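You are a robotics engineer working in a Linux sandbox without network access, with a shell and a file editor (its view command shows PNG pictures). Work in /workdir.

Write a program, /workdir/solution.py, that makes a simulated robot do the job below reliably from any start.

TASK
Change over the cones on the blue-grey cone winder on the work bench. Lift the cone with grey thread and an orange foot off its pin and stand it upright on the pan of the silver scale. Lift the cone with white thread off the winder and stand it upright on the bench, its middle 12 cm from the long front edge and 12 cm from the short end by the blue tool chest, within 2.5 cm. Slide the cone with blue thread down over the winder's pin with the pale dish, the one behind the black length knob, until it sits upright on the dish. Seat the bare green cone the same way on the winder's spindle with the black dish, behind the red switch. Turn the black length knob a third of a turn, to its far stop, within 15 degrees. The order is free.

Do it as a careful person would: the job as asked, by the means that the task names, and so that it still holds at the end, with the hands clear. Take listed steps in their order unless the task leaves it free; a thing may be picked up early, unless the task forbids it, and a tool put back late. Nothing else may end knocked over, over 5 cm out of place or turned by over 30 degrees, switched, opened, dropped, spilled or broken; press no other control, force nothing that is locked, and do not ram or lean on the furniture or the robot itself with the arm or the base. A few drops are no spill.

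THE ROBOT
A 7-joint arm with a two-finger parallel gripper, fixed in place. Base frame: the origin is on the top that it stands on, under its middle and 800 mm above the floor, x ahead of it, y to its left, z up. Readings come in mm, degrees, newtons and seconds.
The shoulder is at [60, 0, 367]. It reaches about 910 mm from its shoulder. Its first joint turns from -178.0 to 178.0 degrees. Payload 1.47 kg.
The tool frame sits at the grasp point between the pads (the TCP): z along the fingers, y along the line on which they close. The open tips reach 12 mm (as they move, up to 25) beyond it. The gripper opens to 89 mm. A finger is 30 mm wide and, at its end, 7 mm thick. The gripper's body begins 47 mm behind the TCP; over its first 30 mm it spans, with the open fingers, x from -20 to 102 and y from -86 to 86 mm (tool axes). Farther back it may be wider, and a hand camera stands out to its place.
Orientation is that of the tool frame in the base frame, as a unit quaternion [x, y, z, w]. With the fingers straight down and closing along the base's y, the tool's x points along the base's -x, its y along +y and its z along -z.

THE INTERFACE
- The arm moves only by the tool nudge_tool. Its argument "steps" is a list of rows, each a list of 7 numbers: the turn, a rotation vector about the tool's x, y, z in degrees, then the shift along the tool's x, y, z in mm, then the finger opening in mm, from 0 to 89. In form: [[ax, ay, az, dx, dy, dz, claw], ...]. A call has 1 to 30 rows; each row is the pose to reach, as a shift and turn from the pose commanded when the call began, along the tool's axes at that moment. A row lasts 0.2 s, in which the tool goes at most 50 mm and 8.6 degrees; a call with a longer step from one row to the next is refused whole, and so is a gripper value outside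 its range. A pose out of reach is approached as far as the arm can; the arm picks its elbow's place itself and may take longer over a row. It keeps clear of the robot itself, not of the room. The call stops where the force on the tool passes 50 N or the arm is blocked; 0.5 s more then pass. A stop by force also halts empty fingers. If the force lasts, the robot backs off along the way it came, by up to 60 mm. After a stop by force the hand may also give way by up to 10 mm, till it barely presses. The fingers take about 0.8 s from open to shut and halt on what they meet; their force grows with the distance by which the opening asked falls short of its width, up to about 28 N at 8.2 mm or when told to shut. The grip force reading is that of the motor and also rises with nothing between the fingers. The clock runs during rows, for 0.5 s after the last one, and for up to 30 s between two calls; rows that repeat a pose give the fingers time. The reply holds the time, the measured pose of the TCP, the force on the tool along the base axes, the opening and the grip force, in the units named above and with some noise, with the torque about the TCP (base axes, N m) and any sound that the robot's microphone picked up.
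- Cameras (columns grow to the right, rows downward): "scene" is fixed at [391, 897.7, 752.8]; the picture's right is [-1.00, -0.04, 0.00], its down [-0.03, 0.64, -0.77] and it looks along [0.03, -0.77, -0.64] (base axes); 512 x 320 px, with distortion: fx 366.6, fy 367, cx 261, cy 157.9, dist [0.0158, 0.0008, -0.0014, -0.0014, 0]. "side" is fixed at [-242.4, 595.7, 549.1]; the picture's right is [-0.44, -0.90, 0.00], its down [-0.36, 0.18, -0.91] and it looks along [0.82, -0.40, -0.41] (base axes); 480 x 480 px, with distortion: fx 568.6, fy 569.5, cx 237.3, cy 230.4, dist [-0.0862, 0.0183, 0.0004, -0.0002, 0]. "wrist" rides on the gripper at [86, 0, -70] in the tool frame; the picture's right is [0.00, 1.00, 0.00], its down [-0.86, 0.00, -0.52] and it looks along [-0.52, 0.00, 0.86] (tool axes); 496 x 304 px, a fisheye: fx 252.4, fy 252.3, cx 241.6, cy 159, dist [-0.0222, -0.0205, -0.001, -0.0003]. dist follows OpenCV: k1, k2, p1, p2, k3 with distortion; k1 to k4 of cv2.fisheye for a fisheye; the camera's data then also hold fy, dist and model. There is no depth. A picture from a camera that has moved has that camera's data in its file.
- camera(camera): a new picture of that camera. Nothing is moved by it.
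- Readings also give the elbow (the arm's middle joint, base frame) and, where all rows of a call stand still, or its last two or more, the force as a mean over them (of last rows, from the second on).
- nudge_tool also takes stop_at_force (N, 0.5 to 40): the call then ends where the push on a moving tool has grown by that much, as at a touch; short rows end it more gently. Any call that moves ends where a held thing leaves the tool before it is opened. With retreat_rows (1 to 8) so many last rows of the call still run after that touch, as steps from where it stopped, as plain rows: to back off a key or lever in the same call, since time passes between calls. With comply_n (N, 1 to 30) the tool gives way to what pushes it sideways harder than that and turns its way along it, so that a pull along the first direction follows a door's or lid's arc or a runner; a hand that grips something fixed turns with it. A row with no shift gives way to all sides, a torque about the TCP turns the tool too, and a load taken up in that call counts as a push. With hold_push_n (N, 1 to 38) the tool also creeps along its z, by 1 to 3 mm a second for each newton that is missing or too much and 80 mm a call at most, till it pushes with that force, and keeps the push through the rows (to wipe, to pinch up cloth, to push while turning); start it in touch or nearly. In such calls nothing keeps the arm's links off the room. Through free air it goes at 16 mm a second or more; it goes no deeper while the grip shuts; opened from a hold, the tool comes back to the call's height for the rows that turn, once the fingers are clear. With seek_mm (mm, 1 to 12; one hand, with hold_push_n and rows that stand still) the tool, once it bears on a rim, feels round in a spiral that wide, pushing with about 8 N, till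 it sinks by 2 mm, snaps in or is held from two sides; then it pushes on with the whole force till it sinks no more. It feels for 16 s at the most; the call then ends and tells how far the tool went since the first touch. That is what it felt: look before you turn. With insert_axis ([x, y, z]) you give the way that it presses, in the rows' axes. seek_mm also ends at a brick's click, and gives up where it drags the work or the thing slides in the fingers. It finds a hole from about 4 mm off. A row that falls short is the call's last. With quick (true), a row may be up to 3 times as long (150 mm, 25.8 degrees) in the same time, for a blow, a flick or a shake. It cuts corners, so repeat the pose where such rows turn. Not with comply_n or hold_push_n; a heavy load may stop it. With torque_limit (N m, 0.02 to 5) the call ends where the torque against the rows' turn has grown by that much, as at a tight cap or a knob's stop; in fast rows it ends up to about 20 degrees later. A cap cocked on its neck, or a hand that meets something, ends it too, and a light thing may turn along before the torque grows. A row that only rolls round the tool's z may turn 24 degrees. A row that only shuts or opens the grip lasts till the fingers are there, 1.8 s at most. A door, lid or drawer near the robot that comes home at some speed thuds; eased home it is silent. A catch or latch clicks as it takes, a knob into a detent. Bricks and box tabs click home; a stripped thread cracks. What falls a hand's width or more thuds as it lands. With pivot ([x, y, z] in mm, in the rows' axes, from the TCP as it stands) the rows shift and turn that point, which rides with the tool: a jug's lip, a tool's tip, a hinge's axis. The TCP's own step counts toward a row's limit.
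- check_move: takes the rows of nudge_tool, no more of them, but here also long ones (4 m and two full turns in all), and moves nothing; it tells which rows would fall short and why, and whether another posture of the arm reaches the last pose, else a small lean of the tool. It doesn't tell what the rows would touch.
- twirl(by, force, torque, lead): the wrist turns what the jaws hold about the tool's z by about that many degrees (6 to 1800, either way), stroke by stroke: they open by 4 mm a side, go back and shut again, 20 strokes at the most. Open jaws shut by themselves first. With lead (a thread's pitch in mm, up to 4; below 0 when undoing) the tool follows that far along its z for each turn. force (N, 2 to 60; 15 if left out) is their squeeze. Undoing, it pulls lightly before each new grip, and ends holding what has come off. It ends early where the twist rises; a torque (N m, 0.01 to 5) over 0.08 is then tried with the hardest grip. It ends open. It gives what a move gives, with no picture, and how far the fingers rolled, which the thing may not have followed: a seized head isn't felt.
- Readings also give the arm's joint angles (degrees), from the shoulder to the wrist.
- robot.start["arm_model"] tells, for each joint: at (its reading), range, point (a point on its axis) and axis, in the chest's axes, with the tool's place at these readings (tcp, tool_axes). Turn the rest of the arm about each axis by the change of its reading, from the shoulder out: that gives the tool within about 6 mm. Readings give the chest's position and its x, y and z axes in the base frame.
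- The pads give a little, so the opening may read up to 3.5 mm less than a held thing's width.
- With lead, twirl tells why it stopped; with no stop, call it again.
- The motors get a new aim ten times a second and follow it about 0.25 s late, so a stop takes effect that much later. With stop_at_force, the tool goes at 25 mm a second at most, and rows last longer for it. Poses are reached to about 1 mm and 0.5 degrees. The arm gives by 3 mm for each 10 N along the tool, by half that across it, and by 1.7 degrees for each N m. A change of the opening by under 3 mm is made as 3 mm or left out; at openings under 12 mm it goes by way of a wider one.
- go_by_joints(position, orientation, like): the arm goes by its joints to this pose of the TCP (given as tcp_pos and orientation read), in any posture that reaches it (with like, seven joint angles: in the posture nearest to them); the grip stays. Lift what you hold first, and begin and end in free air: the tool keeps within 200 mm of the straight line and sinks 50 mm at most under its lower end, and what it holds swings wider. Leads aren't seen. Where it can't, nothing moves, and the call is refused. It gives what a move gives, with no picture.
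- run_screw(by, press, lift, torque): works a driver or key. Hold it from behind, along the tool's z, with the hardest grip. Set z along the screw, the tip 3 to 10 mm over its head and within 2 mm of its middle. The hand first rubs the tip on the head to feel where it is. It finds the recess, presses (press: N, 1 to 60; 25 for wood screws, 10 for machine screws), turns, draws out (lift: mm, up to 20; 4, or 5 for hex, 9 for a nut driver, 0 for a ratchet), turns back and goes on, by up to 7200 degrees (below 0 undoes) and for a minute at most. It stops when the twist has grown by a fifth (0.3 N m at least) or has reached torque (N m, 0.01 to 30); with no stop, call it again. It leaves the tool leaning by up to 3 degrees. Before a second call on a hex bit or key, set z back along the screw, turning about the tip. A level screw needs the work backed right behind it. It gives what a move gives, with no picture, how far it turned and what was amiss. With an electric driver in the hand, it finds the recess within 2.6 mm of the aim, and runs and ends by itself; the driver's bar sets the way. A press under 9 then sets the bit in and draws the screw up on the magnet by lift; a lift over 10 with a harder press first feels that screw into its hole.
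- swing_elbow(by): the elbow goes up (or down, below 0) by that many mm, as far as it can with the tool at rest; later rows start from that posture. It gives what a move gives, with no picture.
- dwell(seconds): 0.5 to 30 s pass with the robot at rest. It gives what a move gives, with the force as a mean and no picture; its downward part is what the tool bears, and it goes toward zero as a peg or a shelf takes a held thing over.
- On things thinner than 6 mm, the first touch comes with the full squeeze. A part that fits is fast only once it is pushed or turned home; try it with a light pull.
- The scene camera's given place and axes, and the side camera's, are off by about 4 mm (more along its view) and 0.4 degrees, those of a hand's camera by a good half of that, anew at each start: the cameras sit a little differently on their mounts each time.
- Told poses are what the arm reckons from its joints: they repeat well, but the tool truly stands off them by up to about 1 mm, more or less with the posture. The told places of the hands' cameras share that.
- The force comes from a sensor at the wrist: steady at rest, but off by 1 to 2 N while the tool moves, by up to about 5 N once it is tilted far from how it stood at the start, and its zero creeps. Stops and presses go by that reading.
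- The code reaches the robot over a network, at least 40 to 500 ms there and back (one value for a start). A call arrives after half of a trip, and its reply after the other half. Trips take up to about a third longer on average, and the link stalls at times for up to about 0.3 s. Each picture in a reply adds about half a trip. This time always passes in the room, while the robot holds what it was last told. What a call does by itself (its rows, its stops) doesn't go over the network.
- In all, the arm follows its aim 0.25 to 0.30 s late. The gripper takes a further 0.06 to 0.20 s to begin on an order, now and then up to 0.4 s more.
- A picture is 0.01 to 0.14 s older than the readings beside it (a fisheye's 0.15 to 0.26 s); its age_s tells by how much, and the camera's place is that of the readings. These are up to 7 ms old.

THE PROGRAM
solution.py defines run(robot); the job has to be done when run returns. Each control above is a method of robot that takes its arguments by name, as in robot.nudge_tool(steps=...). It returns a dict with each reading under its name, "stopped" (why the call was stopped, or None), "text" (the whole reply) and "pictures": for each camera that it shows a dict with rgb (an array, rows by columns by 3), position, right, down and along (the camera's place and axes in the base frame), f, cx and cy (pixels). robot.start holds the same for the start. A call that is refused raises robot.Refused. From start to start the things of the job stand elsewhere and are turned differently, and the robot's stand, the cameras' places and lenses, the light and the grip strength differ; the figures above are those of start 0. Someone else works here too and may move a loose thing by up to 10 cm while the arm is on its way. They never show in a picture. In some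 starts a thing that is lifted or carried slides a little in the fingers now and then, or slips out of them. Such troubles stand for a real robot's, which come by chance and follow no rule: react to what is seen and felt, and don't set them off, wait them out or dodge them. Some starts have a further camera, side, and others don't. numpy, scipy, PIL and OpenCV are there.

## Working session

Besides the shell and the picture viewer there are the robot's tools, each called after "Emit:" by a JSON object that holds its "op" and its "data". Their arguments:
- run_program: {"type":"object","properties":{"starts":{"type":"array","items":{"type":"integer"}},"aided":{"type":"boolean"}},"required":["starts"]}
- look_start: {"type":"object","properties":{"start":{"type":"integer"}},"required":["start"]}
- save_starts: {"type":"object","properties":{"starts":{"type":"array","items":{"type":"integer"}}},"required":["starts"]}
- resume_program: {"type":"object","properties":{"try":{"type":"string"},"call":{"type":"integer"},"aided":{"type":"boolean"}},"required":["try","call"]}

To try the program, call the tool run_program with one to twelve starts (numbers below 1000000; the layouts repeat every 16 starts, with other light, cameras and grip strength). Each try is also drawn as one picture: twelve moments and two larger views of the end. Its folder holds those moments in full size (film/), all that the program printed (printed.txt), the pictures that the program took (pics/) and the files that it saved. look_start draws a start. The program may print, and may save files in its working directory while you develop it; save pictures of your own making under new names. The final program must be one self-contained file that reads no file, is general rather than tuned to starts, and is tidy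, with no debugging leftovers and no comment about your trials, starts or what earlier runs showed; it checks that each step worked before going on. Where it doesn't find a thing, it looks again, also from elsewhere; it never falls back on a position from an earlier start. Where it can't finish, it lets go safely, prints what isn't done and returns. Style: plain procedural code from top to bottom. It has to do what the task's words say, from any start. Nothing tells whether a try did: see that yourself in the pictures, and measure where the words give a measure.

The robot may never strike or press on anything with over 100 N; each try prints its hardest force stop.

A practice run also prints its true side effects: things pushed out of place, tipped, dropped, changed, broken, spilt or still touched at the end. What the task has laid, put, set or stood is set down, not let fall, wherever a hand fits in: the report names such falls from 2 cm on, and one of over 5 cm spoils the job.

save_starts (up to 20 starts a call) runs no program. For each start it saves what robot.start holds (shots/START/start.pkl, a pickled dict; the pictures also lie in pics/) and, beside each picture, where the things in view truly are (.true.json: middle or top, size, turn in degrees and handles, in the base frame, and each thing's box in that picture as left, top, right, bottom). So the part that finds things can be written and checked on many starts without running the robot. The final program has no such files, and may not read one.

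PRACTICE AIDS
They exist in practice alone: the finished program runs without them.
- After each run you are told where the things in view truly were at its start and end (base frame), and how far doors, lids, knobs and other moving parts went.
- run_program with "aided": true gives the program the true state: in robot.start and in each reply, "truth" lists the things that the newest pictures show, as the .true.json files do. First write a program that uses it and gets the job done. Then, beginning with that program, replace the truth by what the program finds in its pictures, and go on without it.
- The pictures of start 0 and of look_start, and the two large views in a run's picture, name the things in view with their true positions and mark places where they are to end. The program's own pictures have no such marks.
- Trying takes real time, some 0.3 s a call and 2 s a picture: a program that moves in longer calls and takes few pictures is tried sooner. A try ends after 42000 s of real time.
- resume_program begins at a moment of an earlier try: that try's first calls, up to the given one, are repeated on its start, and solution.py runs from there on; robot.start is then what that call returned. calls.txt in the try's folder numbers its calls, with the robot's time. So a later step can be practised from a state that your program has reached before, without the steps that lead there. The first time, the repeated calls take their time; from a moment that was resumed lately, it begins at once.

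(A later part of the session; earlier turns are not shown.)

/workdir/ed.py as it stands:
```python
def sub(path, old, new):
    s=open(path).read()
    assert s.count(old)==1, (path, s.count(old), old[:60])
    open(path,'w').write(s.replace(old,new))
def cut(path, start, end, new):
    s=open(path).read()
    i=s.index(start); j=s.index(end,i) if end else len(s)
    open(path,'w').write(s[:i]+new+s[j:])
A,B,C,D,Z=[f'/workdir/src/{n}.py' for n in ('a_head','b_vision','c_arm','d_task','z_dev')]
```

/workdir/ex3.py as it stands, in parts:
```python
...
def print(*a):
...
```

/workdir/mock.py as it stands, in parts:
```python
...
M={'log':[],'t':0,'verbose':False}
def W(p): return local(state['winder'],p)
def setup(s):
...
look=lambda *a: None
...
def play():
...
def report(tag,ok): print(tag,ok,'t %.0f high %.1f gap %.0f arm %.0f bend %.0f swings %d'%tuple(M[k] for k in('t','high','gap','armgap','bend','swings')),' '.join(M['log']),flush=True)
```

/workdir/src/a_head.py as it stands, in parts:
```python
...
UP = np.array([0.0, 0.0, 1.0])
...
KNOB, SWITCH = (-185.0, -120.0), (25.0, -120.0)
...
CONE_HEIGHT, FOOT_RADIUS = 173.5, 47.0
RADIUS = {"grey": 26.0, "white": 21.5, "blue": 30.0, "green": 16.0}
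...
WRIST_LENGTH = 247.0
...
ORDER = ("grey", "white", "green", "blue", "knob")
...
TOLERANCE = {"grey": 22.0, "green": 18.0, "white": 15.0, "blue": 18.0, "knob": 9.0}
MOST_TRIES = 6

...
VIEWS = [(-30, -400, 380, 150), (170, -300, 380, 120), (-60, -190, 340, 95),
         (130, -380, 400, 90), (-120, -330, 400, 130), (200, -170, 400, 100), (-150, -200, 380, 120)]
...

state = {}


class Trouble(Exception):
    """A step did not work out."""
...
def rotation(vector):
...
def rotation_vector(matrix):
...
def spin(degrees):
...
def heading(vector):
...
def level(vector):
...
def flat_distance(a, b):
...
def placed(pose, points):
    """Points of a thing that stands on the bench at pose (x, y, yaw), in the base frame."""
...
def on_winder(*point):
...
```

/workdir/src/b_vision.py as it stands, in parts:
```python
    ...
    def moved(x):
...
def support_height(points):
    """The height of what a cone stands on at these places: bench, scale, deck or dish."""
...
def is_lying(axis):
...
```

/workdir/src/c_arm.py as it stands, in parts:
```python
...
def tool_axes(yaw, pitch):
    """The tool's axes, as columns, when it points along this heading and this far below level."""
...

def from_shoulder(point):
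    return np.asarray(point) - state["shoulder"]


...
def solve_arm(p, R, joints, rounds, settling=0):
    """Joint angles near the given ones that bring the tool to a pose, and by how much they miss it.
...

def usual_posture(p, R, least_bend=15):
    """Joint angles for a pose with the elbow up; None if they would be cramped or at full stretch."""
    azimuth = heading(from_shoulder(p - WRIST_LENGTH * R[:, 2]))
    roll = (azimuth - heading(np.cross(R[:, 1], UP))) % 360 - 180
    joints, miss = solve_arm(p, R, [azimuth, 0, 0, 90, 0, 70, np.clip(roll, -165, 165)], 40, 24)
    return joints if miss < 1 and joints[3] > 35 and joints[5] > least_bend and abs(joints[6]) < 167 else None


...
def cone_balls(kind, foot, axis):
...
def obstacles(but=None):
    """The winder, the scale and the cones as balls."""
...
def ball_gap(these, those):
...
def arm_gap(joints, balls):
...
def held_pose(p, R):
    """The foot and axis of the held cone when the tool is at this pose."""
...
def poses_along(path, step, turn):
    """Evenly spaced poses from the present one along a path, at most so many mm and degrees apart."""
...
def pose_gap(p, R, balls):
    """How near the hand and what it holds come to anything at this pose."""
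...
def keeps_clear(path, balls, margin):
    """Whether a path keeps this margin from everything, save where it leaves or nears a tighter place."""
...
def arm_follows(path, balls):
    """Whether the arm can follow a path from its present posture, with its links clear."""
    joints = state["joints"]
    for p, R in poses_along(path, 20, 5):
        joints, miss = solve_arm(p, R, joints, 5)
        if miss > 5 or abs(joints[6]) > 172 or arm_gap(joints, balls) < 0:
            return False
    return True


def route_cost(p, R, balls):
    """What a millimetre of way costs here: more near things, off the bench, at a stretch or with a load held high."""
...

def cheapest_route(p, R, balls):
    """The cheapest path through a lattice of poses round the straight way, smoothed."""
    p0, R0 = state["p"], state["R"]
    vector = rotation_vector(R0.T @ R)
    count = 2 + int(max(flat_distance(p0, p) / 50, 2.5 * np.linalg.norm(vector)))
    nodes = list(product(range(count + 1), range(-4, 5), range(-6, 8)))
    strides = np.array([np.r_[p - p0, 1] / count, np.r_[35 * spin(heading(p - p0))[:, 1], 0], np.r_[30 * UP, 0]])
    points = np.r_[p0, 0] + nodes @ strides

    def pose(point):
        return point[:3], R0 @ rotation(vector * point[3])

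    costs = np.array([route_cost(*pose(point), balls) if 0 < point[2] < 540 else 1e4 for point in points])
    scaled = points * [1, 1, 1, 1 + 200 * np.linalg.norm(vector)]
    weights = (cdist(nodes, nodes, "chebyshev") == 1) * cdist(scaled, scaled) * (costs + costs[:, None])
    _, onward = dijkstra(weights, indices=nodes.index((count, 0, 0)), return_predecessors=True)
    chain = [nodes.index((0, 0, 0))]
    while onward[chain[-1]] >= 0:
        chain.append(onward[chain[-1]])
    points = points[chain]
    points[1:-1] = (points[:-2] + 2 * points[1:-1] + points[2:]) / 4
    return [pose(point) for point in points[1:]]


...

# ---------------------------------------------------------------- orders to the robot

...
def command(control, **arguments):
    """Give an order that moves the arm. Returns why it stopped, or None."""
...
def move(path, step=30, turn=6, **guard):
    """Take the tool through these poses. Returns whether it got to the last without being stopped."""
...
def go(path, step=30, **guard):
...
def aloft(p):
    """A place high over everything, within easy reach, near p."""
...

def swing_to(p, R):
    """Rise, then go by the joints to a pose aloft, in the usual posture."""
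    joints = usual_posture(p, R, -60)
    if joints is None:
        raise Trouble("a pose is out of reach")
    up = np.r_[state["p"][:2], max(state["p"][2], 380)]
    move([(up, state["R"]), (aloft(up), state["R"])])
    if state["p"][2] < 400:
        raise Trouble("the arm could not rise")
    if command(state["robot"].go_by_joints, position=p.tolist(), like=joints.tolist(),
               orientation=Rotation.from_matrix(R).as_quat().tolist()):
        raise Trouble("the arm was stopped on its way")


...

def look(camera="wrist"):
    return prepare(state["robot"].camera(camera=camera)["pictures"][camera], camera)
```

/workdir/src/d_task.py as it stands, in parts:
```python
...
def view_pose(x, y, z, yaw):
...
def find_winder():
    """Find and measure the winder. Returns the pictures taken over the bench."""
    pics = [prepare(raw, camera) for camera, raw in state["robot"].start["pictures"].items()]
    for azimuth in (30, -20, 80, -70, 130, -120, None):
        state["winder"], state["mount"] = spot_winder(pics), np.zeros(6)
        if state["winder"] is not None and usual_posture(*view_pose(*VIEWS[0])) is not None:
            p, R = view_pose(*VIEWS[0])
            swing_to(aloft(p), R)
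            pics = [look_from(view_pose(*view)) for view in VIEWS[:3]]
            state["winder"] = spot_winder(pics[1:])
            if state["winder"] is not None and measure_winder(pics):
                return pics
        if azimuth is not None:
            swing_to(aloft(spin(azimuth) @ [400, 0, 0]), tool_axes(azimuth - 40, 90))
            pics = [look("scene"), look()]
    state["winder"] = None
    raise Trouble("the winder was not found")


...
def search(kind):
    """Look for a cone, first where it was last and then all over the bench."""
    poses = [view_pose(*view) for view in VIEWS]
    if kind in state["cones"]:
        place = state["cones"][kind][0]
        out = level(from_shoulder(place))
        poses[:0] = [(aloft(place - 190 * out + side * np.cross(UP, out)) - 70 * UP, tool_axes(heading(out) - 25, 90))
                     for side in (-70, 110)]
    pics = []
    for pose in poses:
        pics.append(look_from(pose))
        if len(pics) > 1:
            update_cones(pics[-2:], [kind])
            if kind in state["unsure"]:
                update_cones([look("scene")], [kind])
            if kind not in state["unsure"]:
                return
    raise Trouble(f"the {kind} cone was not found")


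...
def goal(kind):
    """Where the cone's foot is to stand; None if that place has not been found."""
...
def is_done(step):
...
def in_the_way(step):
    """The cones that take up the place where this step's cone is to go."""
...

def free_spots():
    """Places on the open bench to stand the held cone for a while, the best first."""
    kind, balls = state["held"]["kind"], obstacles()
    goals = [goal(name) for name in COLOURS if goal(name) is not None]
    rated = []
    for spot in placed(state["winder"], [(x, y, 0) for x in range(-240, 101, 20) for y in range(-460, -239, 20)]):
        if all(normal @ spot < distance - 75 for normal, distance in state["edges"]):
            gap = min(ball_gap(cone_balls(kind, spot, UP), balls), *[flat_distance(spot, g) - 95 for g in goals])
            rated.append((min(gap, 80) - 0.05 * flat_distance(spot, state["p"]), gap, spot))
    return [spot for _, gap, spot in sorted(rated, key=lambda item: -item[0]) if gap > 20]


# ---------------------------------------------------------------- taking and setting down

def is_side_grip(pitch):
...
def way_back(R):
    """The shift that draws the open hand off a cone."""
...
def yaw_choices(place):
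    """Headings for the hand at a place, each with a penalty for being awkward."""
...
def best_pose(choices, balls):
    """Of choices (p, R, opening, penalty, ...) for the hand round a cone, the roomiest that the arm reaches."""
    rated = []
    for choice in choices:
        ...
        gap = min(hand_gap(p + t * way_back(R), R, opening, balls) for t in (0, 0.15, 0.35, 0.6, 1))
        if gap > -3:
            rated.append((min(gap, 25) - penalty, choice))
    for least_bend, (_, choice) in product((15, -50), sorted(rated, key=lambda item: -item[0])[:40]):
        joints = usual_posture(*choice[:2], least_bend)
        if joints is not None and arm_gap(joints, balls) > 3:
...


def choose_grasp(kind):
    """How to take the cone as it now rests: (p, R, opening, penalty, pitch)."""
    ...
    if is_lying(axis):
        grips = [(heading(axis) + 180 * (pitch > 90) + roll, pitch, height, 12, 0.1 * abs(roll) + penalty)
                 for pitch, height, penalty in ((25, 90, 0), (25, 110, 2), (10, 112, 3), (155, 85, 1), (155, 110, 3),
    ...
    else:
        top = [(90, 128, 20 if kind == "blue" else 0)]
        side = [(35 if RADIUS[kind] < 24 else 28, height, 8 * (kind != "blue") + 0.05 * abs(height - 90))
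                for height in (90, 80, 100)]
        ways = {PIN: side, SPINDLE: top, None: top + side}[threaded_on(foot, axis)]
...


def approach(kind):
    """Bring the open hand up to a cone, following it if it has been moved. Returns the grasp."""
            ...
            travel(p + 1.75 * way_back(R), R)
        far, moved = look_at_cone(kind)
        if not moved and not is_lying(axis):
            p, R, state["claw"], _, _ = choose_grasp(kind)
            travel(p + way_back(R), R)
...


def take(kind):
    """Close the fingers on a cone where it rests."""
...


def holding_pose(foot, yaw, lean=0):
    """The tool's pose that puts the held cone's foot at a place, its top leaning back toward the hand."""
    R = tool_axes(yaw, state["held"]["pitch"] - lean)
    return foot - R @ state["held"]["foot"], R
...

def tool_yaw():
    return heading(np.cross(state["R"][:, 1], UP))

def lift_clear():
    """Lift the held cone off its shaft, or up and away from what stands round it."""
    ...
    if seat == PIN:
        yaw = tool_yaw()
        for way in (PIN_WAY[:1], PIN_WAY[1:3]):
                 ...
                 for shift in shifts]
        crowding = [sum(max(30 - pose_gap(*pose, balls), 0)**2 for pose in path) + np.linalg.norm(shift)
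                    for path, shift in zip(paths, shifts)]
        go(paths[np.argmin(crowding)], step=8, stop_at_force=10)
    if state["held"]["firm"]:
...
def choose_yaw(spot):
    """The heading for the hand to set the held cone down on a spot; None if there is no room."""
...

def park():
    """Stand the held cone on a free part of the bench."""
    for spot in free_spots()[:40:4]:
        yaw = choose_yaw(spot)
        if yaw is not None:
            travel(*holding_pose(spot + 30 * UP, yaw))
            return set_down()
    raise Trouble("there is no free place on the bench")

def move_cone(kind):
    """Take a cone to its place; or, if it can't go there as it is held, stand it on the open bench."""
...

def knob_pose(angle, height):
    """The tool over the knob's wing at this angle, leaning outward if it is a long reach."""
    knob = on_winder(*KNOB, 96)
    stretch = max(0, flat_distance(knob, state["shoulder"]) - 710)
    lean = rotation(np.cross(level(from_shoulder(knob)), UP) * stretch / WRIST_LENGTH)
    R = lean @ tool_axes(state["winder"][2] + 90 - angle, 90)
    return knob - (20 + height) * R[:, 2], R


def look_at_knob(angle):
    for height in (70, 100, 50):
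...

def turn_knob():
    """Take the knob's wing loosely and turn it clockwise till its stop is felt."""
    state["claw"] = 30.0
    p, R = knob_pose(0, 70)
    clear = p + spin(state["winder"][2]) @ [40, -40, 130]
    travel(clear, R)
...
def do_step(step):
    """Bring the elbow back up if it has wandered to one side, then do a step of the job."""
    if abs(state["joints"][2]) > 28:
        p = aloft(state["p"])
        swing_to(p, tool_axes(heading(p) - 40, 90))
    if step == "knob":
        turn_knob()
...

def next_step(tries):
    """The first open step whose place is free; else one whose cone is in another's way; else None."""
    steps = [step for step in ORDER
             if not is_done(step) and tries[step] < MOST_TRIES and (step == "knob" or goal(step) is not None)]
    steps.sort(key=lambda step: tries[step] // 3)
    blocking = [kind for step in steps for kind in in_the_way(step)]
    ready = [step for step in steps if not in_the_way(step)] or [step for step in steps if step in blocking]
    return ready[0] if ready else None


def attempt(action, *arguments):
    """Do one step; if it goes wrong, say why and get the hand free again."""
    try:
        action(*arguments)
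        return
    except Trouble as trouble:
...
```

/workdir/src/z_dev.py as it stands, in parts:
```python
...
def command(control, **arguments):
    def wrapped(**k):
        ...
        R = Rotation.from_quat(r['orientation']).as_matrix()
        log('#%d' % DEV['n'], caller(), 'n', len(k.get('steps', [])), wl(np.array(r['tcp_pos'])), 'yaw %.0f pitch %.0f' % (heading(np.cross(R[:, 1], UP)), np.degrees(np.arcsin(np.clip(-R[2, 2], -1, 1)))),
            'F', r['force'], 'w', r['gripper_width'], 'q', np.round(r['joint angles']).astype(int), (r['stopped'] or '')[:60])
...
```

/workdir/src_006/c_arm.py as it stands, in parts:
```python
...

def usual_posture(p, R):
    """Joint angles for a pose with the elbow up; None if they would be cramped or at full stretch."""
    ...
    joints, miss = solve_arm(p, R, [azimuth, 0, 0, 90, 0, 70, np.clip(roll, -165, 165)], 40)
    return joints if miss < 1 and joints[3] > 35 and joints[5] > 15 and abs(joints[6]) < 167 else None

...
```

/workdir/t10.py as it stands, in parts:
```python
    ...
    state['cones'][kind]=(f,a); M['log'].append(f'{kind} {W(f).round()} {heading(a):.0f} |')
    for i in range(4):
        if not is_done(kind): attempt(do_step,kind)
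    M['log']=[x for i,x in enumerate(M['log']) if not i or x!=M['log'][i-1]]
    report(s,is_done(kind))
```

```bash
cd /workdir && python3 - <<'E'
exec(open('/workdir/ed.py').read())
sub(C,'''def from_shoulder(point):
    return np.asarray(point) - state["shoulder"]
''','''def tool_yaw(R):
    return heading(np.cross(R[:, 1], UP))


def from_shoulder(point):
    return np.asarray(point) - state["shoulder"]


def wrist_angles(p, R):
    """The heading from the shoulder to the wrist at a pose, and how far the hand is rolled from the middle of its range."""
    azimuth = heading(from_shoulder(p - WRIST_LENGTH * R[:, 2]))
    return azimuth, (azimuth - tool_yaw(R)) % 360 - 180
''')
sub(C,'''def usual_posture(p, R, least_bend=15):''','''def usual_posture(p, R):''')
sub(C,'''    azimuth = heading(from_shoulder(p - WRIST_LENGTH * R[:, 2]))
    roll = (azimuth - heading(np.cross(R[:, 1], UP))) % 360 - 180
    joints, miss''','''    azimuth, roll = wrist_angles(p, R)
    joints, miss''')
sub(C,'joints[5] > least_bend','joints[5] > 15')
sub(C,'if miss > 5 or abs(joints[6]) > 172 or arm_gap','if miss > 5 or abs(joints[6]) > 172 or abs(joints[2]) > 80 or joints[5] < -20 or arm_gap')
cut(C,'def cheapest_route','# ---------------------------------------------------------------- orders','''def turning(p, R):
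    """The turn about the upright, in degrees, and the tilt that lead to a pose without passing the wrist's end stop."""
    azimuth, roll = wrist_angles(p, R)
    old_azimuth, old_roll = wrist_angles(state["p"], state["R"])
    old_roll += 360 * round((state["joints"][6] - old_roll) / 360)
    yaw = azimuth - old_azimuth - roll + old_roll
    return yaw, rotation_vector(state["R"].T @ spin(-yaw) @ R)


def turned(yaw, tilt, share):
    return spin(share * yaw) @ state["R"] @ rotation(share * tilt)


def cheapest_route(p, yaw, tilt, balls):
    """The cheapest path through a lattice of poses round the straight way, smoothed."""
    p0, angle = state["p"], np.hypot(yaw, np.degrees(np.linalg.norm(tilt)))
    count = 2 + int(max(flat_distance(p0, p) / 50, angle / 23))
    nodes = list(product(range(count + 1), range(-4, 5), range(-6, 8)))
    strides = np.array([np.r_[p - p0, 1] / count, np.r_[35 * spin(heading(p - p0))[:, 1], 0], np.r_[30 * UP, 0]])
    points = np.r_[p0, 0] + nodes @ strides
    costs = np.array([route_cost(point[:3], turned(yaw, tilt, point[3]), balls) if 0 < point[2] < 540 else 1e4
                      for point in points])
    scaled = points * [1, 1, 1, 1 + 3.5 * angle]
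    weights = (cdist(nodes, nodes, "chebyshev") == 1) * cdist(scaled, scaled) * (costs + costs[:, None])
    _, onward = dijkstra(weights, indices=nodes.index((count, 0, 0)), return_predecessors=True)
    chain = [nodes.index((0, 0, 0))]
    while onward[chain[-1]] >= 0:
        chain.append(onward[chain[-1]])
    points = points[chain]
    points[1:-1] = (points[:-2] + 2 * points[1:-1] + points[2:]) / 4
    return [(point[:3], turned(yaw, tilt, point[3])) for point in points[1:]]


def plan_route(p, R):
    """A path to a pose that keeps clear of everything; or None."""
    balls, (yaw, tilt) = obstacles(), turning(p, R)
    path = [(state["p"] + share * (p - state["p"]), turned(yaw, tilt, share)) for share in (0.25, 0.5, 0.75, 1)]
    if (state["held"] and flat_distance(p, state["p"]) > 120) or not keeps_clear(path, balls, 32):
        path = cheapest_route(p, yaw, tilt, balls)
    return path if keeps_clear(path, balls, 5) and arm_follows(path, balls) else None


''')
cut(C,'def swing_to','def look(','''def swing_over(p, R):
    """Rise, then go by the joints till the tool hangs straight down high over a pose, with the elbow up."""
    move([(np.r_[state["p"][:2], max(state["p"][2], 340)], state["R"])])
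    move([(aloft(state["p"]), state["R"])])
    if state["p"][2] < 380:
        raise Trouble("the arm could not rise")
    roll = np.clip(wrist_angles(p, R)[1], -155, 155)
    p, R = aloft(p), tool_axes(heading(from_shoulder(aloft(p))) - roll - 180, 90)
    if command(state["robot"].go_by_joints, position=p.tolist(), like=usual_posture(p, R).tolist(),
               orientation=Rotation.from_matrix(R).as_quat().tolist()):
        raise Trouble("the arm was stopped on its way")


def travel(p, R):
    """Bring the tool through free air to a pose."""
    path = plan_route(p, R)
    if path is None:
        swing_over(p, R)
        path = plan_route(p, R)
    if path is None:
        raise Trouble("there is no clear way for the hand")
    go(path, step=38)


''')
sub(D,'''            p, R = view_pose(*VIEWS[0])
            swing_to(aloft(p), R)
''','''            swing_over(*view_pose(*VIEWS[0]))
''')
sub(D,'swing_to(aloft(spin(azimuth) @ [400, 0, 0]), tool_axes(azimuth - 40, 90))','swing_over(spin(azimuth) @ [400, 0, 0], tool_axes(azimuth - 40, 90))')
sub(D,'''    if abs(state["joints"][2]) > 28:
        p = aloft(state["p"])
        swing_to(p, tool_axes(heading(p) - 40, 90))
''','''    if abs(state["joints"][2]) > 35 or state["R"][2, 2] > -0.3:
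        swing_over(*view_pose(*VIEWS[0]))
''')
sub(D,'''    for least_bend, (_, choice) in product((15, -50), sorted(rated, key=lambda item: -item[0])[:40]):
        joints = usual_posture(*choice[:2], least_bend)''','''    for _, choice in sorted(rated, key=lambda item: -item[0]):
        joints = usual_posture(*choice[:2])''')
cut(D,'        grips = [(heading(axis) + 180 * (pitch > 90)','    else:\n        top =','''        grips = [(heading(axis) + 180 * (pitch > 90) + roll, pitch, height, 14, 0.15 * abs(roll) + penalty)
                 for pitch, height, penalty in LYING_GRIPS for roll in (0, -15, 15, -30, 30)]
''')
sub(A,'state = {}\n',"""# Grips on a fallen cone, with the hand's camera on the side of its top or of its foot: the pitch that
# the hand would have with the cone upright, the height on the cone, and a penalty.
LYING_GRIPS = [(190, 95, 0), (190, 120, 2), (175, 85, 1), (175, 105, 2), (160, 85, 6), (160, 110, 7),
               (-10, 124, 3), (5, 118, 4), (20, 100, 7)]

state = {}
""")
sub(D,'''    R = tool_axes(yaw, state["held"]["pitch"] - lean)''','''    R = tool_axes(yaw, np.clip(state["held"]["pitch"] - lean, 3, 177))''')
cut(D,'def tool_yaw():','def lift_clear','')
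sub(D,'yaw = tool_yaw()','yaw = tool_yaw(R)')
sub(D,'''        if yaw is not None:
            travel(*holding_pose(spot + 30 * UP, yaw))''','''        if yaw is not None:
            if is_lying(held_pose(state["p"], state["R"])[1]):
                travel(spot + 160 * UP, tool_axes(yaw, 90))
            travel(*holding_pose(spot + 35 * UP, yaw))''')
E
sed -i 's/^        tip=W/        tip=W/' t10.py
cat > runmock.sh <<'E'
export OMP_NUM_THREADS=1 OPENBLAS_NUM_THREADS=1; (python3 t10.py $1 $3 > /tmp/g.txt 2>&1 &  python3 t10.py $2 $3 > /tmp/w.txt 2>&1; wait); cat /tmp/g.txt /tmp/w.txt > /tmp/a.txt; grep -c True /tmp/a.txt; grep -c False /tmp/a.txt; awk '!/ True / || /short/ || $10<15 || $14>9' /tmp/a.txt | uniq -c | cut -c6-210
E
bash runmock.sh 1 2 25
```

```text
29
21
 4 Trouble: there is no clear way for the hand.
 1 10 False t 26 high 0.0 gap 50 arm 99 bend 70 swings 4 white [-192. -308.   46.] 2 | 179/75:-2
 3 Trouble: there is no clear way for the hand.
 1 10 False t 58 high 9.0 gap 26 arm 17 bend 45 swings 4 white [ -88. -440.   46.] 73 | -106/89:25 148/2:22 -1/90:50
 3 Trouble: there is no clear way for the hand.
 1 6 False t 62 high 6.2 gap 30 arm 34 bend 33 swings 4 white [ 244. -134.   46.] -75 | 104/75:23 150/5:16 0/90:50
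 4 Trouble: there is no room to take the white cone.
 1 11 False t 0 high 0.0 gap 99 arm 99 bend 99 swings 0 white [ -91. -140.  121.] 10 |
 3 Trouble: there is no clear way for the hand.
 1 5 False t 62 high 7.8 gap 24 arm 48 bend 17 swings 4 white [  19. -312.   46.] -75 | 104/89:9 153/2:32 -1/90:50
 4 Trouble: there is no clear way for the hand.
 1 4 False t 27 high 0.0 gap 50 arm 99 bend 74 swings 4 white [-138. -428.   46.] 17 | -166/75:14
 1 7 True t 65 high 7.0 gap 22 arm 47 bend 14 swings 1 white [237. -51.  46.] -73 | 106/75:23 -170/5:36 short 39 at [   1.  -516.8  422.5] q [173.   37.8 -96.1 131.9 -66.8  48.2 124.5] 19/90:50 13/90:50
 1 Trouble: the arm was stopped on its way.
 1 Trouble in setting the cone aside: there is no free place on the bench.
 1 Trouble: there is no clear way for the hand.
 2 Trouble: there is no room for the hand at the white cone's place.
 1 11 False t 102 high 13.0 gap 18 arm 39 bend 17 swings 12 white [-194. -267.   46.] 135 | -44/89:6 short 15 at [-205.5 -348.2   65.5] q [ 46.1  82.3   0.5  27.3  -0.5  70.4 -89.1] short 7 at [-200.6 -353
 1 Trouble: the arm was stopped on its way.
 1 9 True t 68 high 5.6 gap 29 arm 16 bend 29 swings 1 grey [ 165. -116.   46.] -27 | 150/70:17 135/5:32 short 6 at [-219.5 -316.4   93.4] q [ 78.2 103.3 -58.9  27.7 -14.5  93.5 116.4] 0/90:50 -6/90:50
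 4 Trouble: there is no room to take the green cone.
 1 2 False t 0 high 0.0 gap 99 arm 99 bend 99 swings 0 green [-202. -287.   46.] 158 |
 1 Trouble: there is no free place on the bench.
 1 Trouble in setting the cone aside: there is no free place on the bench.
 1 Trouble: there is no free place on the bench.
 1 Trouble in setting the cone aside: there is no free place on the bench.
 1 Trouble: there is no free place on the bench.
 1 Trouble in setting the cone aside: there is no free place on the bench.
 1 Trouble: there is no free place on the bench.
 1 Trouble in setting the cone aside: there is no free place on the bench.
 1 11 False t 75 high 12.4 gap 19 arm 27 bend 43 swings 0 white [-233. -397.   46.] -42 | 135/75:14 135/75:25
 1 Trouble: the arm was stopped on its way.
 1 Trouble in setting the cone aside: there is no free place on the bench.
 3 Trouble: there is no clear way for the hand.
 1 4 False t 41 high 2.1 gap 50 arm 62 bend 49 swings 3 grey [ -66. -400.   46.] 62 | -118/88:30 short 11 at [-207.6 -456.9   84.4] q [54.5 75.   0.2 37.9  0.  65.2 -7.3] short 9 at [-201.3 -453.3   78.6] 
 4 Trouble: there is no room to take the green cone.
 1 14 False t 0 high 0.0 gap 99 arm 99 bend 99 swings 0 green [-127.  -64.  121.] -78 |
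 3 Trouble: there is no clear way for the hand.
 1 1 False t 62 high 11.8 gap 26 arm -2 bend 46 swings 4 grey [-257. -394.   46.] -157 | 20/75:18 152/2:9 2/90:50
 1 Trouble: the arm was stopped on its way.
 1 15 True t 67 high 9.4 gap 16 arm 5 bend -13 swings 1 blue [-184. -238.   46.] 104 | -74/74:0 short 13 at [-262.6 -329.    70.7] q [ 46.9  85.7  -4.8  24.6  -0.2  55.3 -59.1] -174/2:50 short 7 at [ -70.1
 4 Trouble: there is no clear way for the hand.
 1 8 False t 26 high 0.0 gap 50 arm 99 bend 69 swings 4 grey [-177. -371.   46.] 168 | 165/75:14
 3 Trouble: there is no clear way for the hand.
 1 6 False t 64 high 8.2 gap 26 arm 13 bend 26 swings 4 white [-206. -252.   46.] -116 | 61/75:1 148/2:15 -1/90:50
 3 Trouble: there is no clear way for the hand.
 1 5 False t 66 high 7.8 gap 22 arm 47 bend 36 swings 4 white [-170.  -58.  121.] -138 | 42/75:23 153/5:32 -1/90:50
 4 Trouble: there is no clear way for the hand.
 1 13 False t 26 high 0.0 gap 50 arm 99 bend 69 swings 4 grey [-149. -417.   46.] 64 | -115/88:30
 3 Trouble: there is no clear way for the hand.
 1 13 False t 57 high 9.0 gap 26 arm 30 bend 38 swings 4 white [-258. -357.   46.] 116 | -60/75:14 157/2:26 2/90:50
 3 Trouble: there is no clear way for the hand.
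 1 5 False t 61 high 6.6 gap 26 arm 45 bend 30 swings 4 white [-113. -132.  121.] -59 | 118/75:15 153/2:32 -1/90:50
 4 Trouble: there is no clear way for the hand.
 1 9 False t 26 high 0.0 gap 50 arm 99 bend 66 swings 4 green [-148. -288.   46.] 80 | -103/75:2
 1 Trouble: there is no free place on the bench.
 1 Trouble in setting the cone aside: there is no free place on the bench.
 1 Trouble: there is no free place on the bench.
 1 Trouble in setting the cone aside: there is no free place on the bench.
 1 Trouble: there is no free place on the bench.
 1 Trouble in setting the cone aside: there is no free place on the bench.
 1 Trouble: there is no free place on the bench.
 1 Trouble in setting the cone aside: there is no free place on the bench.
 1 6 False t 79 high 13.6 gap 37 arm 75 bend 21 swings 0 white [ -54. -286.   46.] -105 | 75/89:6 75/89:32
 4 Trouble: there is no clear way for the hand.
 1 3 False t 26 high 0.0 gap 50 arm 99 bend 70 swings 4 green [ -88. -378.   46.] 20 | -163/67:4
```

```bash
cd /workdir && cat > t11.py <<'E'
exec(open('mock.py').read())
_pr=plan_route
def plan_route(p,R):
    r=_pr(p,R)
    if r is None:
        balls=obstacles(); yaw,tilt=turning(p,R); path=cheapest_route(p,yaw,tilt,balls)
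        j=state['joints']; bad=None
        for a,B in poses_along(path,20,5):
            j,miss=solve_arm(a,B,j,5)
            if miss>5 or abs(j[6])>172 or abs(j[2])>80 or j[5]<-20 or arm_gap(j,balls)<0: bad=(W(a),j.round(),round(miss),round(arm_gap(j,balls))); break
        print('  NO ROUTE',W(state['p']),'->',W(p),'yaw %.0f'%yaw,'clear',keeps_clear(path,balls,5),'endgap %.0f'%pose_gap(p,R,balls),bad)
    return r
def case(s,kind,x,y,h):
    print('CASE',s,kind,x,y,h); setup(s)
    for k in ORDER[:ORDER.index(kind)]: state['cones'][k]=(goal(k),UP)
    f=on_winder(x,y,0); f[2]=support_height(f)+46; sl=np.arctan((FOOT_RADIUS-RADIUS[kind])/145)
    state['cones'][kind]=(f,spin(h)@[np.cos(sl),0,-np.sin(sl)])
    for i in range(2):
        if not is_done(kind): attempt(do_step,kind); print('  at',W(state['cones'][kind][0]))
for c in sys.argv[1:]:
    c=c.split(); case(int(c[0]),c[1],*map(float,c[2:]))
E
python3 t11.py "10 white -192 -308 2" "10 white -88 -440 73" "4 white -138 -428 17" "13 grey -149 -417 64" "3 green -88 -378 20" "8 grey -177 -371 168" 2>&1 | uniq | cut -c1-200
```

```text
CASE 10 white -192.0 -308.0 2.0
  NO ROUTE [ -60. -190.  340.] -> [-254.  -180.   217.2] yaw -141 clear True endgap 50 (array([-254. , -180. ,  217.2]), array([24., 84., -2.,  2., 16., 87., 26.]), 7, 101)
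  NO ROUTE [   0.7 -261.2  450. ] -> [-254.  -180.   217.2] yaw -6 clear True endgap 50 (array([-254. , -180. ,  217.2]), array([24., 72.,  5., 25.,  8., 77., 25.]), 16, 106)
Trouble: there is no clear way for the hand.
  at [-192. -308.   46.]
  NO ROUTE [   0.7 -261.2  450. ] -> [-254.  -180.   217.2] yaw -6 clear True endgap 50 (array([-254. , -180. ,  217.2]), array([24., 72.,  5., 25.,  8., 77., 25.]), 16, 106)
Trouble: there is no clear way for the hand.
  at [-192. -308.   46.]
CASE 10 white -88.0 -440.0 73.0
  at [-240. -280.    0.]
  NO ROUTE [ -24.2 -400.3  450. ] -> [-240. -280.  268.] yaw -16 clear True endgap 50 (array([-240., -280.,  268.]), array([  37.,   72.,   -4.,   14.,    3.,   94., -142.]), 16, 176)
  NO ROUTE [ -15.1 -323.3  450. ] -> [-240. -280.  268.] yaw -1 clear True endgap 50 (array([-240., -280.,  268.]), array([  37.,   70.,   -0.,   17.,    0.,   93., -142.]), 18, 185)
Trouble: there is no clear way for the hand.
  at [-240. -280.    0.]
CASE 4 white -138.0 -428.0 17.0
  NO ROUTE [ -60. -190.  340.] -> [-231.  -320.4  217.2] yaw -126 clear True endgap 50 (array([-231. , -320.4,  217.2]), array([40., 83.,  9.,  4.,  4., 87., 26.]), 7, 118)
  NO ROUTE [  26.5 -338.1  450. ] -> [-231.  -320.4  217.2] yaw -6 clear True endgap 50 (array([-231. , -320.4,  217.2]), array([39., 71.,  5., 26.,  9., 77., 24.]), 16, 172)
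Trouble: there is no clear way for the hand.
  at [-138. -428.   46.]
  NO ROUTE [  26.5 -338.1  450. ] -> [-231.  -320.4  217.2] yaw -6 clear True endgap 50 (array([-231. , -320.4,  217.2]), array([39., 71.,  5., 26.,  9., 77., 24.]), 16, 172)
Trouble: there is no clear way for the hand.
  at [-138. -428.   46.]
CASE 13 grey -149.0 -417.0 64.0
  NO ROUTE [ -60. -190.  340.] -> [-270.4 -458.8  227.9] yaw -76 clear True endgap 50 (array([-252.6, -452.2,  224.7]), array([ 55.,  71.,  -3.,  23.,   3.,  84., -14.]), 21, 212)
  NO ROUTE [ -21.8 -432.3  450. ] -> [-270.4 -458.8  227.9] yaw -2 clear True endgap 50 (array([-250.9, -456.7,  228.8]), array([ 55.,  71.,  -0.,  23.,   0.,  85., -10.]), 21, 214)
Trouble: there is no clear way for the hand.
  at [-149. -417.   46.]
  NO ROUTE [ -21.8 -432.3  450. ] -> [-270.4 -458.8  227.9] yaw -2 clear True endgap 50 (array([-250.9, -456.7,  228.8]), array([ 55.,  71.,  -0.,  23.,   0.,  85., -10.]), 21, 214)
Trouble: there is no clear way for the hand.
  at [-149. -417.   46.]
CASE 3 green -88.0 -378.0 20.0
  NO ROUTE [ -60. -190.  340.] -> [-235.6 -256.7  187.8] yaw -123 clear True endgap 50 (array([-190.4, -328.5,  201.4]), array([ 34.,  81.,  12.,   8.,   3., 105.,   8.]), 13, 132)
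  NO ROUTE [ -11.7 -307.   450. ] -> [-235.6 -256.7  187.8] yaw -7 clear True endgap 50 (array([-200.8, -264.5,  200.6]), array([ 29.,  77.,   4.,  15.,  10., 100.,  11.]), 19, 142)
Trouble: there is no clear way for the hand.
  at [ -88. -378.   46.]
  NO ROUTE [ -11.7 -307.   450. ] -> [-235.6 -256.7  187.8] yaw -7 clear True endgap 50 (array([-200.8, -264.5,  200.6]), array([ 29.,  77.,   4.,  15.,  10., 100.,  11.]), 19, 142)
Trouble: there is no clear way for the hand.
  at [ -88. -378.   46.]
CASE 8 grey -177.0 -371.0 168.0
  NO ROUTE [ -60. -190.  340.] -> [-216.5 -393.8  218. ] yaw -154 clear True endgap 50 (array([-185. , -416.5,  218.5]), array([ 55.,  70.,  -5.,  23.,   1., 101.,  66.]), 18, 177)
  NO ROUTE [ -24.6 -388.9  450. ] -> [-216.5 -393.8  218. ] yaw 0 clear True endgap 50 (array([-198.7, -393.3,  225.5]), array([ 52.,  74.,  -2.,  16.,  -3., 103.,  65.]), 21, 182)
Trouble: there is no clear way for the hand.
  at [-177. -371.   46.]
  NO ROUTE [ -24.6 -388.9  450. ] -> [-216.5 -393.8  218. ] yaw 0 clear True endgap 50 (array([-198.7, -393.3,  225.5]), array([ 52.,  74.,  -2.,  16.,  -3., 103.,  65.]), 21, 182)
Trouble: there is no clear way for the hand.
  at [-177. -371.   46.]
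```

```bash
cd /workdir && python3 - <<'E'
exec(open('/workdir/ed.py').read())
sub(C,'''def wrist_angles(p, R):''','''def overhead(place, yaw):
    """The tool's axes when it points down at a place with this heading, leaning outward if it is a long reach."""
    stretch = max(0, flat_distance(place, state["shoulder"]) - 710)
    return rotation(np.cross(level(from_shoulder(place)), UP) * stretch / WRIST_LENGTH) @ tool_axes(yaw, 90)


def wrist_angles(p, R):''')
cut(D,'def knob_pose','def look_at_knob','''def knob_pose(angle, height):
    """The tool at a height over its grip on the knob's wing, when the knob is turned by this angle."""
    knob = on_winder(*KNOB, 96)
    R = overhead(knob, state["winder"][2] + 90 - angle)
    return knob - (20 + height) * R[:, 2], R


''')
sub(D,'''        joints = usual_posture(*choice[:2])
        if joints is not None and arm_gap(joints, balls) > 3:
            return choice''','''        p, R = choice[:2]
        joints = usual_posture(p, R)
        if joints is not None and arm_gap(joints, balls) > 3 and usual_posture(p + way_back(R), R) is not None:
            return choice''')
cut(D,'def approach','        far, moved','''def viewing_pose(kind, grasp):
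    """A pose well off a cone, on the way to this grasp, from which the hand's camera shows all of it."""
    foot, axis = state["cones"][kind]
    if is_side_grip(grasp[4]) and not is_lying(axis):
        yaw = tool_yaw(grasp[1])
        return foot + spin(yaw) @ [-100, 0, 230], tool_axes(yaw, 65)
    middle = foot + 80 * axis
    turns = [(overhead(middle, yaw), awkward) for yaw, awkward in yaw_choices(middle)]
    choice = best_pose([(middle - R @ [-back, 0, 190], R, state["claw"], awkward + 0.05 * back)
                        for R, awkward in turns for back in (60, 120)], obstacles())
    if choice is None:
        raise Trouble(f"there is no room to look at the {kind} cone")
    return choice[:2]


def approach(kind):
    """Bring the open hand up to a cone, following it if it has been moved. Returns the grasp."""
    for _ in range(4):
        grasp = choose_grasp(kind)
        state["claw"] = grasp[2]
        travel(*viewing_pose(kind, grasp))
''')
sub(D,'''        if not moved and not is_lying(axis):
''','''        if not moved and not is_lying(state["cones"][kind][1]):
''')
cut(D,'def free_spots','# ---------------------------------------------------------------- taking','''def free_spots():
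    """Places on the open bench to stand the held cone for a while, the best first."""
    kind, balls = state["held"]["kind"], obstacles()
    rated = []
    for spot in placed(state["winder"], [(x, y, 0) for x in range(-240, 101, 20) for y in range(-460, -239, 20)]):
        gap = ball_gap(cone_balls(kind, spot, UP), balls)
        if gap > 20 and all(normal @ spot < distance - 75 for normal, distance in state["edges"]):
            stretch = max(0, flat_distance(spot, state["shoulder"]) - 620)
            rated.append((0.05 * flat_distance(spot, state["p"]) + 0.5 * stretch - min(gap, 70), spot))
    return [spot for _, spot in sorted(rated, key=lambda item: item[0])]


''')
sub(D,'''    for spot in free_spots()[:40:4]:
        yaw = choose_yaw(spot)
        if yaw is not None:
            if is_lying(held_pose(state["p"], state["R"])[1]):
                travel(spot + 160 * UP, tool_axes(yaw, 90))''','''    for spot in free_spots()[::3]:
        yaw = choose_yaw(spot)
        if yaw is not None:
            if is_lying(held_pose(state["p"], state["R"])[1]):
                travel(*upending_pose(spot, yaw))''')
sub(D,'''def park():''','''def upending_pose(spot, yaw):
    """The pose over a spot from which a cone that is held lying can be swung upright."""
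    balls, R = obstacles(), overhead(spot, yaw)
    z = next((z for z in range(150, 300, 30) if pose_gap(spot + z * UP, R, balls) > 25), 300)
    return spot + z * UP, R


def park():''')
sub(C,'''    path = plan_route(p, R)
    if path is None:
        swing_over''','''    if pose_gap(p, R, obstacles()) < -3:
        raise Trouble("there is no room for the hand")
    path = plan_route(p, R)
    if path is None:
        swing_over''')
E
bash runmock.sh 1 2 25
```

```text
42
8
 1 7 True t 69 high 9.8 gap 17 arm 36 bend 25 swings 1 green [ 47. -68. 121.] 14 | -162/75:4 -24/90:50 -162/75:4 177/2:50 short 32 at [  48.2 -513.5  422.5] q [173.   32.8 -86.3 127.4 -59.   71.1 123.5] 22
 1 Trouble: the arm was stopped on its way.
 1 10 True t 66 high 4.9 gap 25 arm 48 bend -1 swings 2 white [-192. -308.   46.] 2 | 179/75:-2 -2/84:50 179/75:-2 short 7 at [-279.8 -263.4   71.4] q [28.3 75.1 11.1 43.1  2.1 54.5 29.9] -166/2:40 13/90:5
 1 Trouble: the arm could not rise.
 1 Trouble in setting the cone aside: the arm could not rise.
 1 Trouble in letting go: the arm was stopped on its way.
 3 Trouble: the arm could not rise.
 1 10 False t 42 high 8.8 gap 44 arm 74 bend 46 swings 0 white [ -88. -440.   46.] 73 | -106/89:25 15/90:50 -106/89:25 -166/2:40 short 20 at [-220. -460.  340.] q [51.2 61.2  0.7 21.2 -0.7 97.5 38.1] short
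 4 Trouble: there is no room to take the white cone.
 1 11 False t 0 high 0.0 gap 99 arm 99 bend 99 swings 0 white [ -91. -140.  121.] 10 |
 3 Trouble: the arm could not rise.
 1 2 False t 40 high 7.8 gap 26 arm 48 bend 23 swings 0 green [ -85. -271.   46.] 46 | -134/87:18 1/90:45 -134/87:18 172/2:40 short 17 at [  67.5 -521.4  395. ] q [173.   52.3 -86.4 126.9 -38.9  64.3 115.3
 3 Trouble: there is no room for the hand at the white cone's place.
 1 4 False t 103 high 5.0 gap 26 arm 40 bend 31 swings 2 white [-138. -428.   46.] 17 | -166/75:14 11/84:50 -166/75:14 171/2:28 16/90:37 16/90:50 16/90:37 16/90:38 16/90:37 16/90:50 16/90:37 16/90:38 16/90
 1 12 True t 85 high 20.0 gap 18 arm 20 bend 17 swings 12 green [-259. -313.   46.] -158 | -161/67:-2 8/90:46 -161/67:-2 20/5:20 20/90:50 -31/90:18
 1 Trouble: the arm was stopped on its way.
 3 Trouble: there is no room for the hand at the white cone's place.
 1 11 False t 109 high 16.1 gap 18 arm 26 bend 35 swings 12 white [-194. -267.   46.] 135 | -44/89:6 8/88:37 -44/89:6 short 15 at [-205.5 -348.2   65.4] q [ 46.2  87.    0.2  18.5  -0.2  74.5 -89.2] -162/2
 4 Trouble: there is no room to take the green cone.
 1 2 False t 0 high 0.0 gap 99 arm 99 bend 99 swings 0 green [-202. -287.   46.] 158 |
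 1 1 True t 76 high 11.0 gap 13 arm 34 bend 24 swings 1 green [-223.  -46.  121.] -111 | 65/75:6 -20/90:26 65/75:6 172/2:40 short 10 at [  67.4 -521.4  450. ] q [173.   20.7 -78.  121.9 -63.1  88.1 123.8] 
 3 Trouble: there is no room for the hand at the white cone's place.
 1 11 False t 114 high 14.8 gap 19 arm 26 bend 35 swings 12 white [-233. -397.   46.] -42 | 135/75:14 6/78:26 135/75:14 -162/2:30 short 15 at [-180.  -460.   285.7] q [ 57.4  67.3 -13.2  19.5  12.3  92.7  
 1 Trouble: the arm was stopped on its way.
 1 4 True t 74 high 15.7 gap 26 arm 48 bend 27 swings 12 grey [ -66. -400.   46.] 62 | -118/88:30 14/90:50 -118/88:30 short 19 at [-207.6 -456.9   84.4] q [55.  83.8 -1.9 21.7  2.3 72.7 -7.7] -162/2:38 sho
 4 Trouble: there is no room to take the green cone.
 1 14 False t 0 high 0.0 gap 99 arm 99 bend 99 swings 0 green [-127.  -64.  121.] -78 |
 1 1 True t 74 high 19.6 gap 26 arm 48 bend 26 swings 12 grey [-257. -394.   46.] -157 | 20/75:18 14/90:50 20/75:18 -162/2:40 17/90:50 -4/90:50
 1 Trouble: the arm was stopped on its way.
 1 15 True t 70 high 9.8 gap 16 arm 5 bend -3 swings 1 blue [-184. -238.   46.] 104 | -74/74:0 5/81:50 -74/74:0 short 13 at [-262.6 -329.    70.7] q [ 47.2  85.7  -5.8  24.8   0.9  55.2 -59.3] -179/2:50 sh
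 1 5 True t 70 high 10.0 gap 27 arm 52 bend -7 swings 1 white [-170.  -58.  121.] -138 | 42/75:23 -22/90:50 42/75:23 -166/5:36 short 8 at [-168.1 -467.2   97.6] q [131.  116.  -72.9 108.4  12.2   3.2 109.2
 1 13 True t 72 high 14.8 gap 23 arm 48 bend 27 swings 12 grey [-149. -417.   46.] 64 | -115/88:30 16/90:50 -115/88:30 -161/2:40 18/90:50 -4/90:50
 1 13 True t 69 high 14.0 gap 26 arm 48 bend 38 swings 12 white [-258. -357.   46.] 116 | -60/75:14 15/77:50 -60/75:14 -161/2:40 18/90:50 13/90:50
 1 5 True t 75 high 14.8 gap 25 arm 47 bend 31 swings 12 white [-113. -132.  121.] -59 | 118/75:15 -23/90:50 118/75:15 -166/2:40 13/90:50 9/90:50
 1 Trouble: the arm was stopped on its way.
 1 Trouble in setting the cone aside: the arm could not rise.
 1 Trouble in letting go: the arm was stopped on its way.
 1 9 True t 100 high 13.2 gap 25 arm 44 bend 26 swings 1 green [-148. -288.   46.] 80 | -103/75:2 6/90:36 -103/75:2 short 6 at [-259.3 -306.1   72.8] q [ 36.   76.    9.8  37.3   0.4  77.9 -37.7] 160/2:40 
 1 Trouble: the arm was stopped on its way.
 1 3 True t 75 high 15.2 gap 9 arm 27 bend 10 swings 12 green [ -88. -378.   46.] 20 | 20/87:5 3/90:49 20/87:5 short 18 at [-249.  -340.4   69.7] q [  40.5   83.4    4.4   24.2   -3.8   74.4 -157.9] 15/3:2
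```

```bash
cd /workdir && python3 - <<'E'
exec(open('/workdir/ed.py').read())
sub(D,'''        crowding = [sum(max(30 - pose_gap(*pose, balls), 0)**2 for pose in path) + np.linalg.norm(shift)
                    for path, shift in zip(paths, shifts)]
        go(paths[np.argmin(crowding)], step=8, stop_at_force=10)''','''        costs = [sum(route_cost(*pose, balls) for pose in path) + 0.1 * np.linalg.norm(shift)
                 for path, shift in zip(paths, shifts)]
        go(paths[np.argmin(costs)], step=8, stop_at_force=10)''')
sub(D,'''        top = [(90, 128, 20 if kind == "blue" else 0)]
        side = [(35 if RADIUS[kind] < 24 else 28, height, 8 * (kind != "blue") + 0.05 * abs(height - 90))
                for height in (90, 80, 100)]''','''        top = [(90, 128, 22 if kind in ("white", "blue") else -12)]
        side = [(35 if RADIUS[kind] < 24 else 28, height, 0.05 * abs(height - 90)) for height in (90, 80, 100)]''')
sub(D,'''        if gap > -3:
            rated.append((min(gap, 25) - penalty, choice))''','''        cramped = max(0, 340 - flat_distance(p - WRIST_LENGTH * R[:, 2], state["shoulder"]))
        if gap > -3:
            rated.append((min(gap, 25) - penalty - 0.2 * cramped, choice))''')
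sub(D,'''            stretch = max(0, flat_distance(spot, state["shoulder"]) - 620)
''','''            stretch = max(0, abs(flat_distance(spot, state["shoulder"]) - 560) - 50)
''')
sub(D,'''    balls, R = obstacles(), overhead(spot, yaw)
''','''    spot = spot - 50 * level(from_shoulder(spot))
    balls, R = obstacles(), tool_axes(yaw, 90)
''')
sub(C,'''    move([(np.r_[state["p"][:2], max(state["p"][2], 340)], state["R"])])
    move([(aloft(state["p"]), state["R"])])
''','''    move([(np.r_[state["p"][:2], max(state["p"][2], 320)], state["R"])])
    move([(aloft(state["p"]), tool_axes(tool_yaw(state["R"]), 90))])
''')
sub(D,'''    if kind in state["unsure"]:
        search(kind)
    if is_done(kind):
        return
    take(kind)''','''    take(kind)''')
sub(D,'''        turn_knob()
    else:
        move_cone(step)''','''        turn_knob()
    elif step in state["unsure"]:
        search(step)
    else:
        move_cone(step)''')
cut(D,'def next_step','def attempt','''def next_step(tries):
    """The first open step whose place is free; else one whose cone is in another's way; else None.

    A lost cone is looked for at once. A fallen one, and one that keeps giving trouble, wait till the bench is clearer.
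    """
    steps = [step for step in ORDER
             if not is_done(step) and tries[step] < MOST_TRIES and (step == "knob" or goal(step) is not None)]
    fallen = [kind for kind, (_, axis) in state["cones"].items() if is_lying(axis)]
    steps.sort(key=lambda step: (tries[step] // 4, step not in state["unsure"], step == "knob", step in fallen))
    blocking = [kind for step in steps for kind in in_the_way(step)]
    ready = [step for step in steps if step in state["unsure"] or not in_the_way(step)]
    return next(iter(ready + [step for step in steps if step in blocking]), None)


''')
sub(A,'MOST_TRIES = 6','MOST_TRIES = 10')
s=open('t10.py').read()
s=s.replace("""    for i in range(4):
        if not is_done(kind): attempt(do_step,kind)
""","    ok=play()\n").replace("report(s,is_done(kind))","report(s,ok)").replace("if not i or x!=M['log'][i-1]]","if x not in M['log'][max(0,i-2):i] and not x.endswith(('/90:50','/28:28','/90:18'))]")
open('t10.py','w').write(s)
E
sed -i 's/\$10<15/$10<8/' runmock.sh; bash runmock.sh 1 2 25
```

```text
45
5
 1 7 True t 133 high 10.4 gap 6 arm 5 bend 22 swings 1 green [ 47. -68. 121.] 14 | blue green -165/87:1 168/2:50 green knob
19 Trouble: the arm could not rise.
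 1 7 False t 113 high 11.8 gap 18 arm 48 bend 19 swings 0 green [  -3. -348.   46.] 142 | blue -34/28:12 -20/28:26 green -37/87:18 176/2:40 green short 16 at [  31.4 -518.2  372. ] q [173.   32.  -96.8 124
 4 Trouble: there is no room to take the white cone.
 1 Trouble: the fingers missed the length knob.
 6 Trouble: there is no room to take the white cone.
 1 11 False t 53 high 2.0 gap 27 arm 44 bend 35 swings 0 white [ -91. -140.  121.] 10 | green white knob white
19 Trouble: the arm could not rise.
 1 5 False t 78 high 7.4 gap 26 arm 48 bend 17 swings 0 blue [  40. -370.   46.] 95 | blue -84/86:35 173/2:40 blue short 11 at [   8.1 -500.9  372. ] q [ 173.    24.6 -102.6  127.5  -35.1   52.2   99.8] kn
10 Trouble: there is no room to take the green cone.
 1 14 False t 29 high 0.0 gap 50 arm 66 bend 60 swings 0 green [-127.  -64.  121.] -78 | green knob
29 Trouble: the arm could not rise.
 1 1 False t 135 high 12.8 gap 26 arm 44 bend 25 swings 0 grey [-257. -394.   46.] -157 | green grey 20/75:18 172/2:40 grey short 17 at [  46.8 -521.9  372. ] q [173.   11.3 -87.6 120.3 -43.6  71.  113.8] 
 1 Trouble: the arm was stopped on its way.
 1 15 True t 102 high 9.8 gap 16 arm 5 bend -4 swings 1 blue [-184. -238.   46.] 104 | blue -74/74:0 5/81:50 short 13 at [-262.6 -329.    70.7] q [ 47.2  85.7  -5.8  24.8   0.9  55.2 -59.3] -179/2:50 short
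 1 8 True t 216 high 28.1 gap 26 arm 44 bend 16 swings 23 grey [-177. -371.   46.] 168 | green grey 165/75:14 16/90:44 14/3:18 short 7 at [-172.3 -491.8  159.8] q [ 59.8  85.6  -4.1   4.    1.5 105.   74. 
 1 5 True t 177 high 14.7 gap 25 arm 44 bend -8 swings 2 white [-170.  -58.  121.] -138 | white 42/75:23 -166/5:36 short 7 at [-168.1 -467.2   97.6] q [131.  116.  -72.9 108.5  11.5   3.2 109.8] white 13/3
 1 13 True t 200 high 14.7 gap 26 arm 44 bend 16 swings 2 grey [-149. -417.   46.] 64 | green grey -115/88:30 176/2:40 grey short 11 at [  31.4 -518.2  389.3] q [ 173.    33.9 -102.5  120.6   -7.4   56.6  
 1 13 True t 161 high 13.7 gap 25 arm 44 bend 6 swings 1 white [-258. -357.   46.] 116 | green blue white -60/75:14 15/77:50 -172/2:40 white short 14 at [ -17.7 -479.5  441.3] q [ 173.   -14.3 -101.1   94.
 4 Trouble: there is no room for the hand at the blue cone's place.
 1 3 True t 147 high 19.7 gap 12 arm 44 bend 3 swings 12 green [ -88. -378.   46.] 20 | blue -26/28:12 -20/28:26 green -163/75:9 168/2:40 green knob
```

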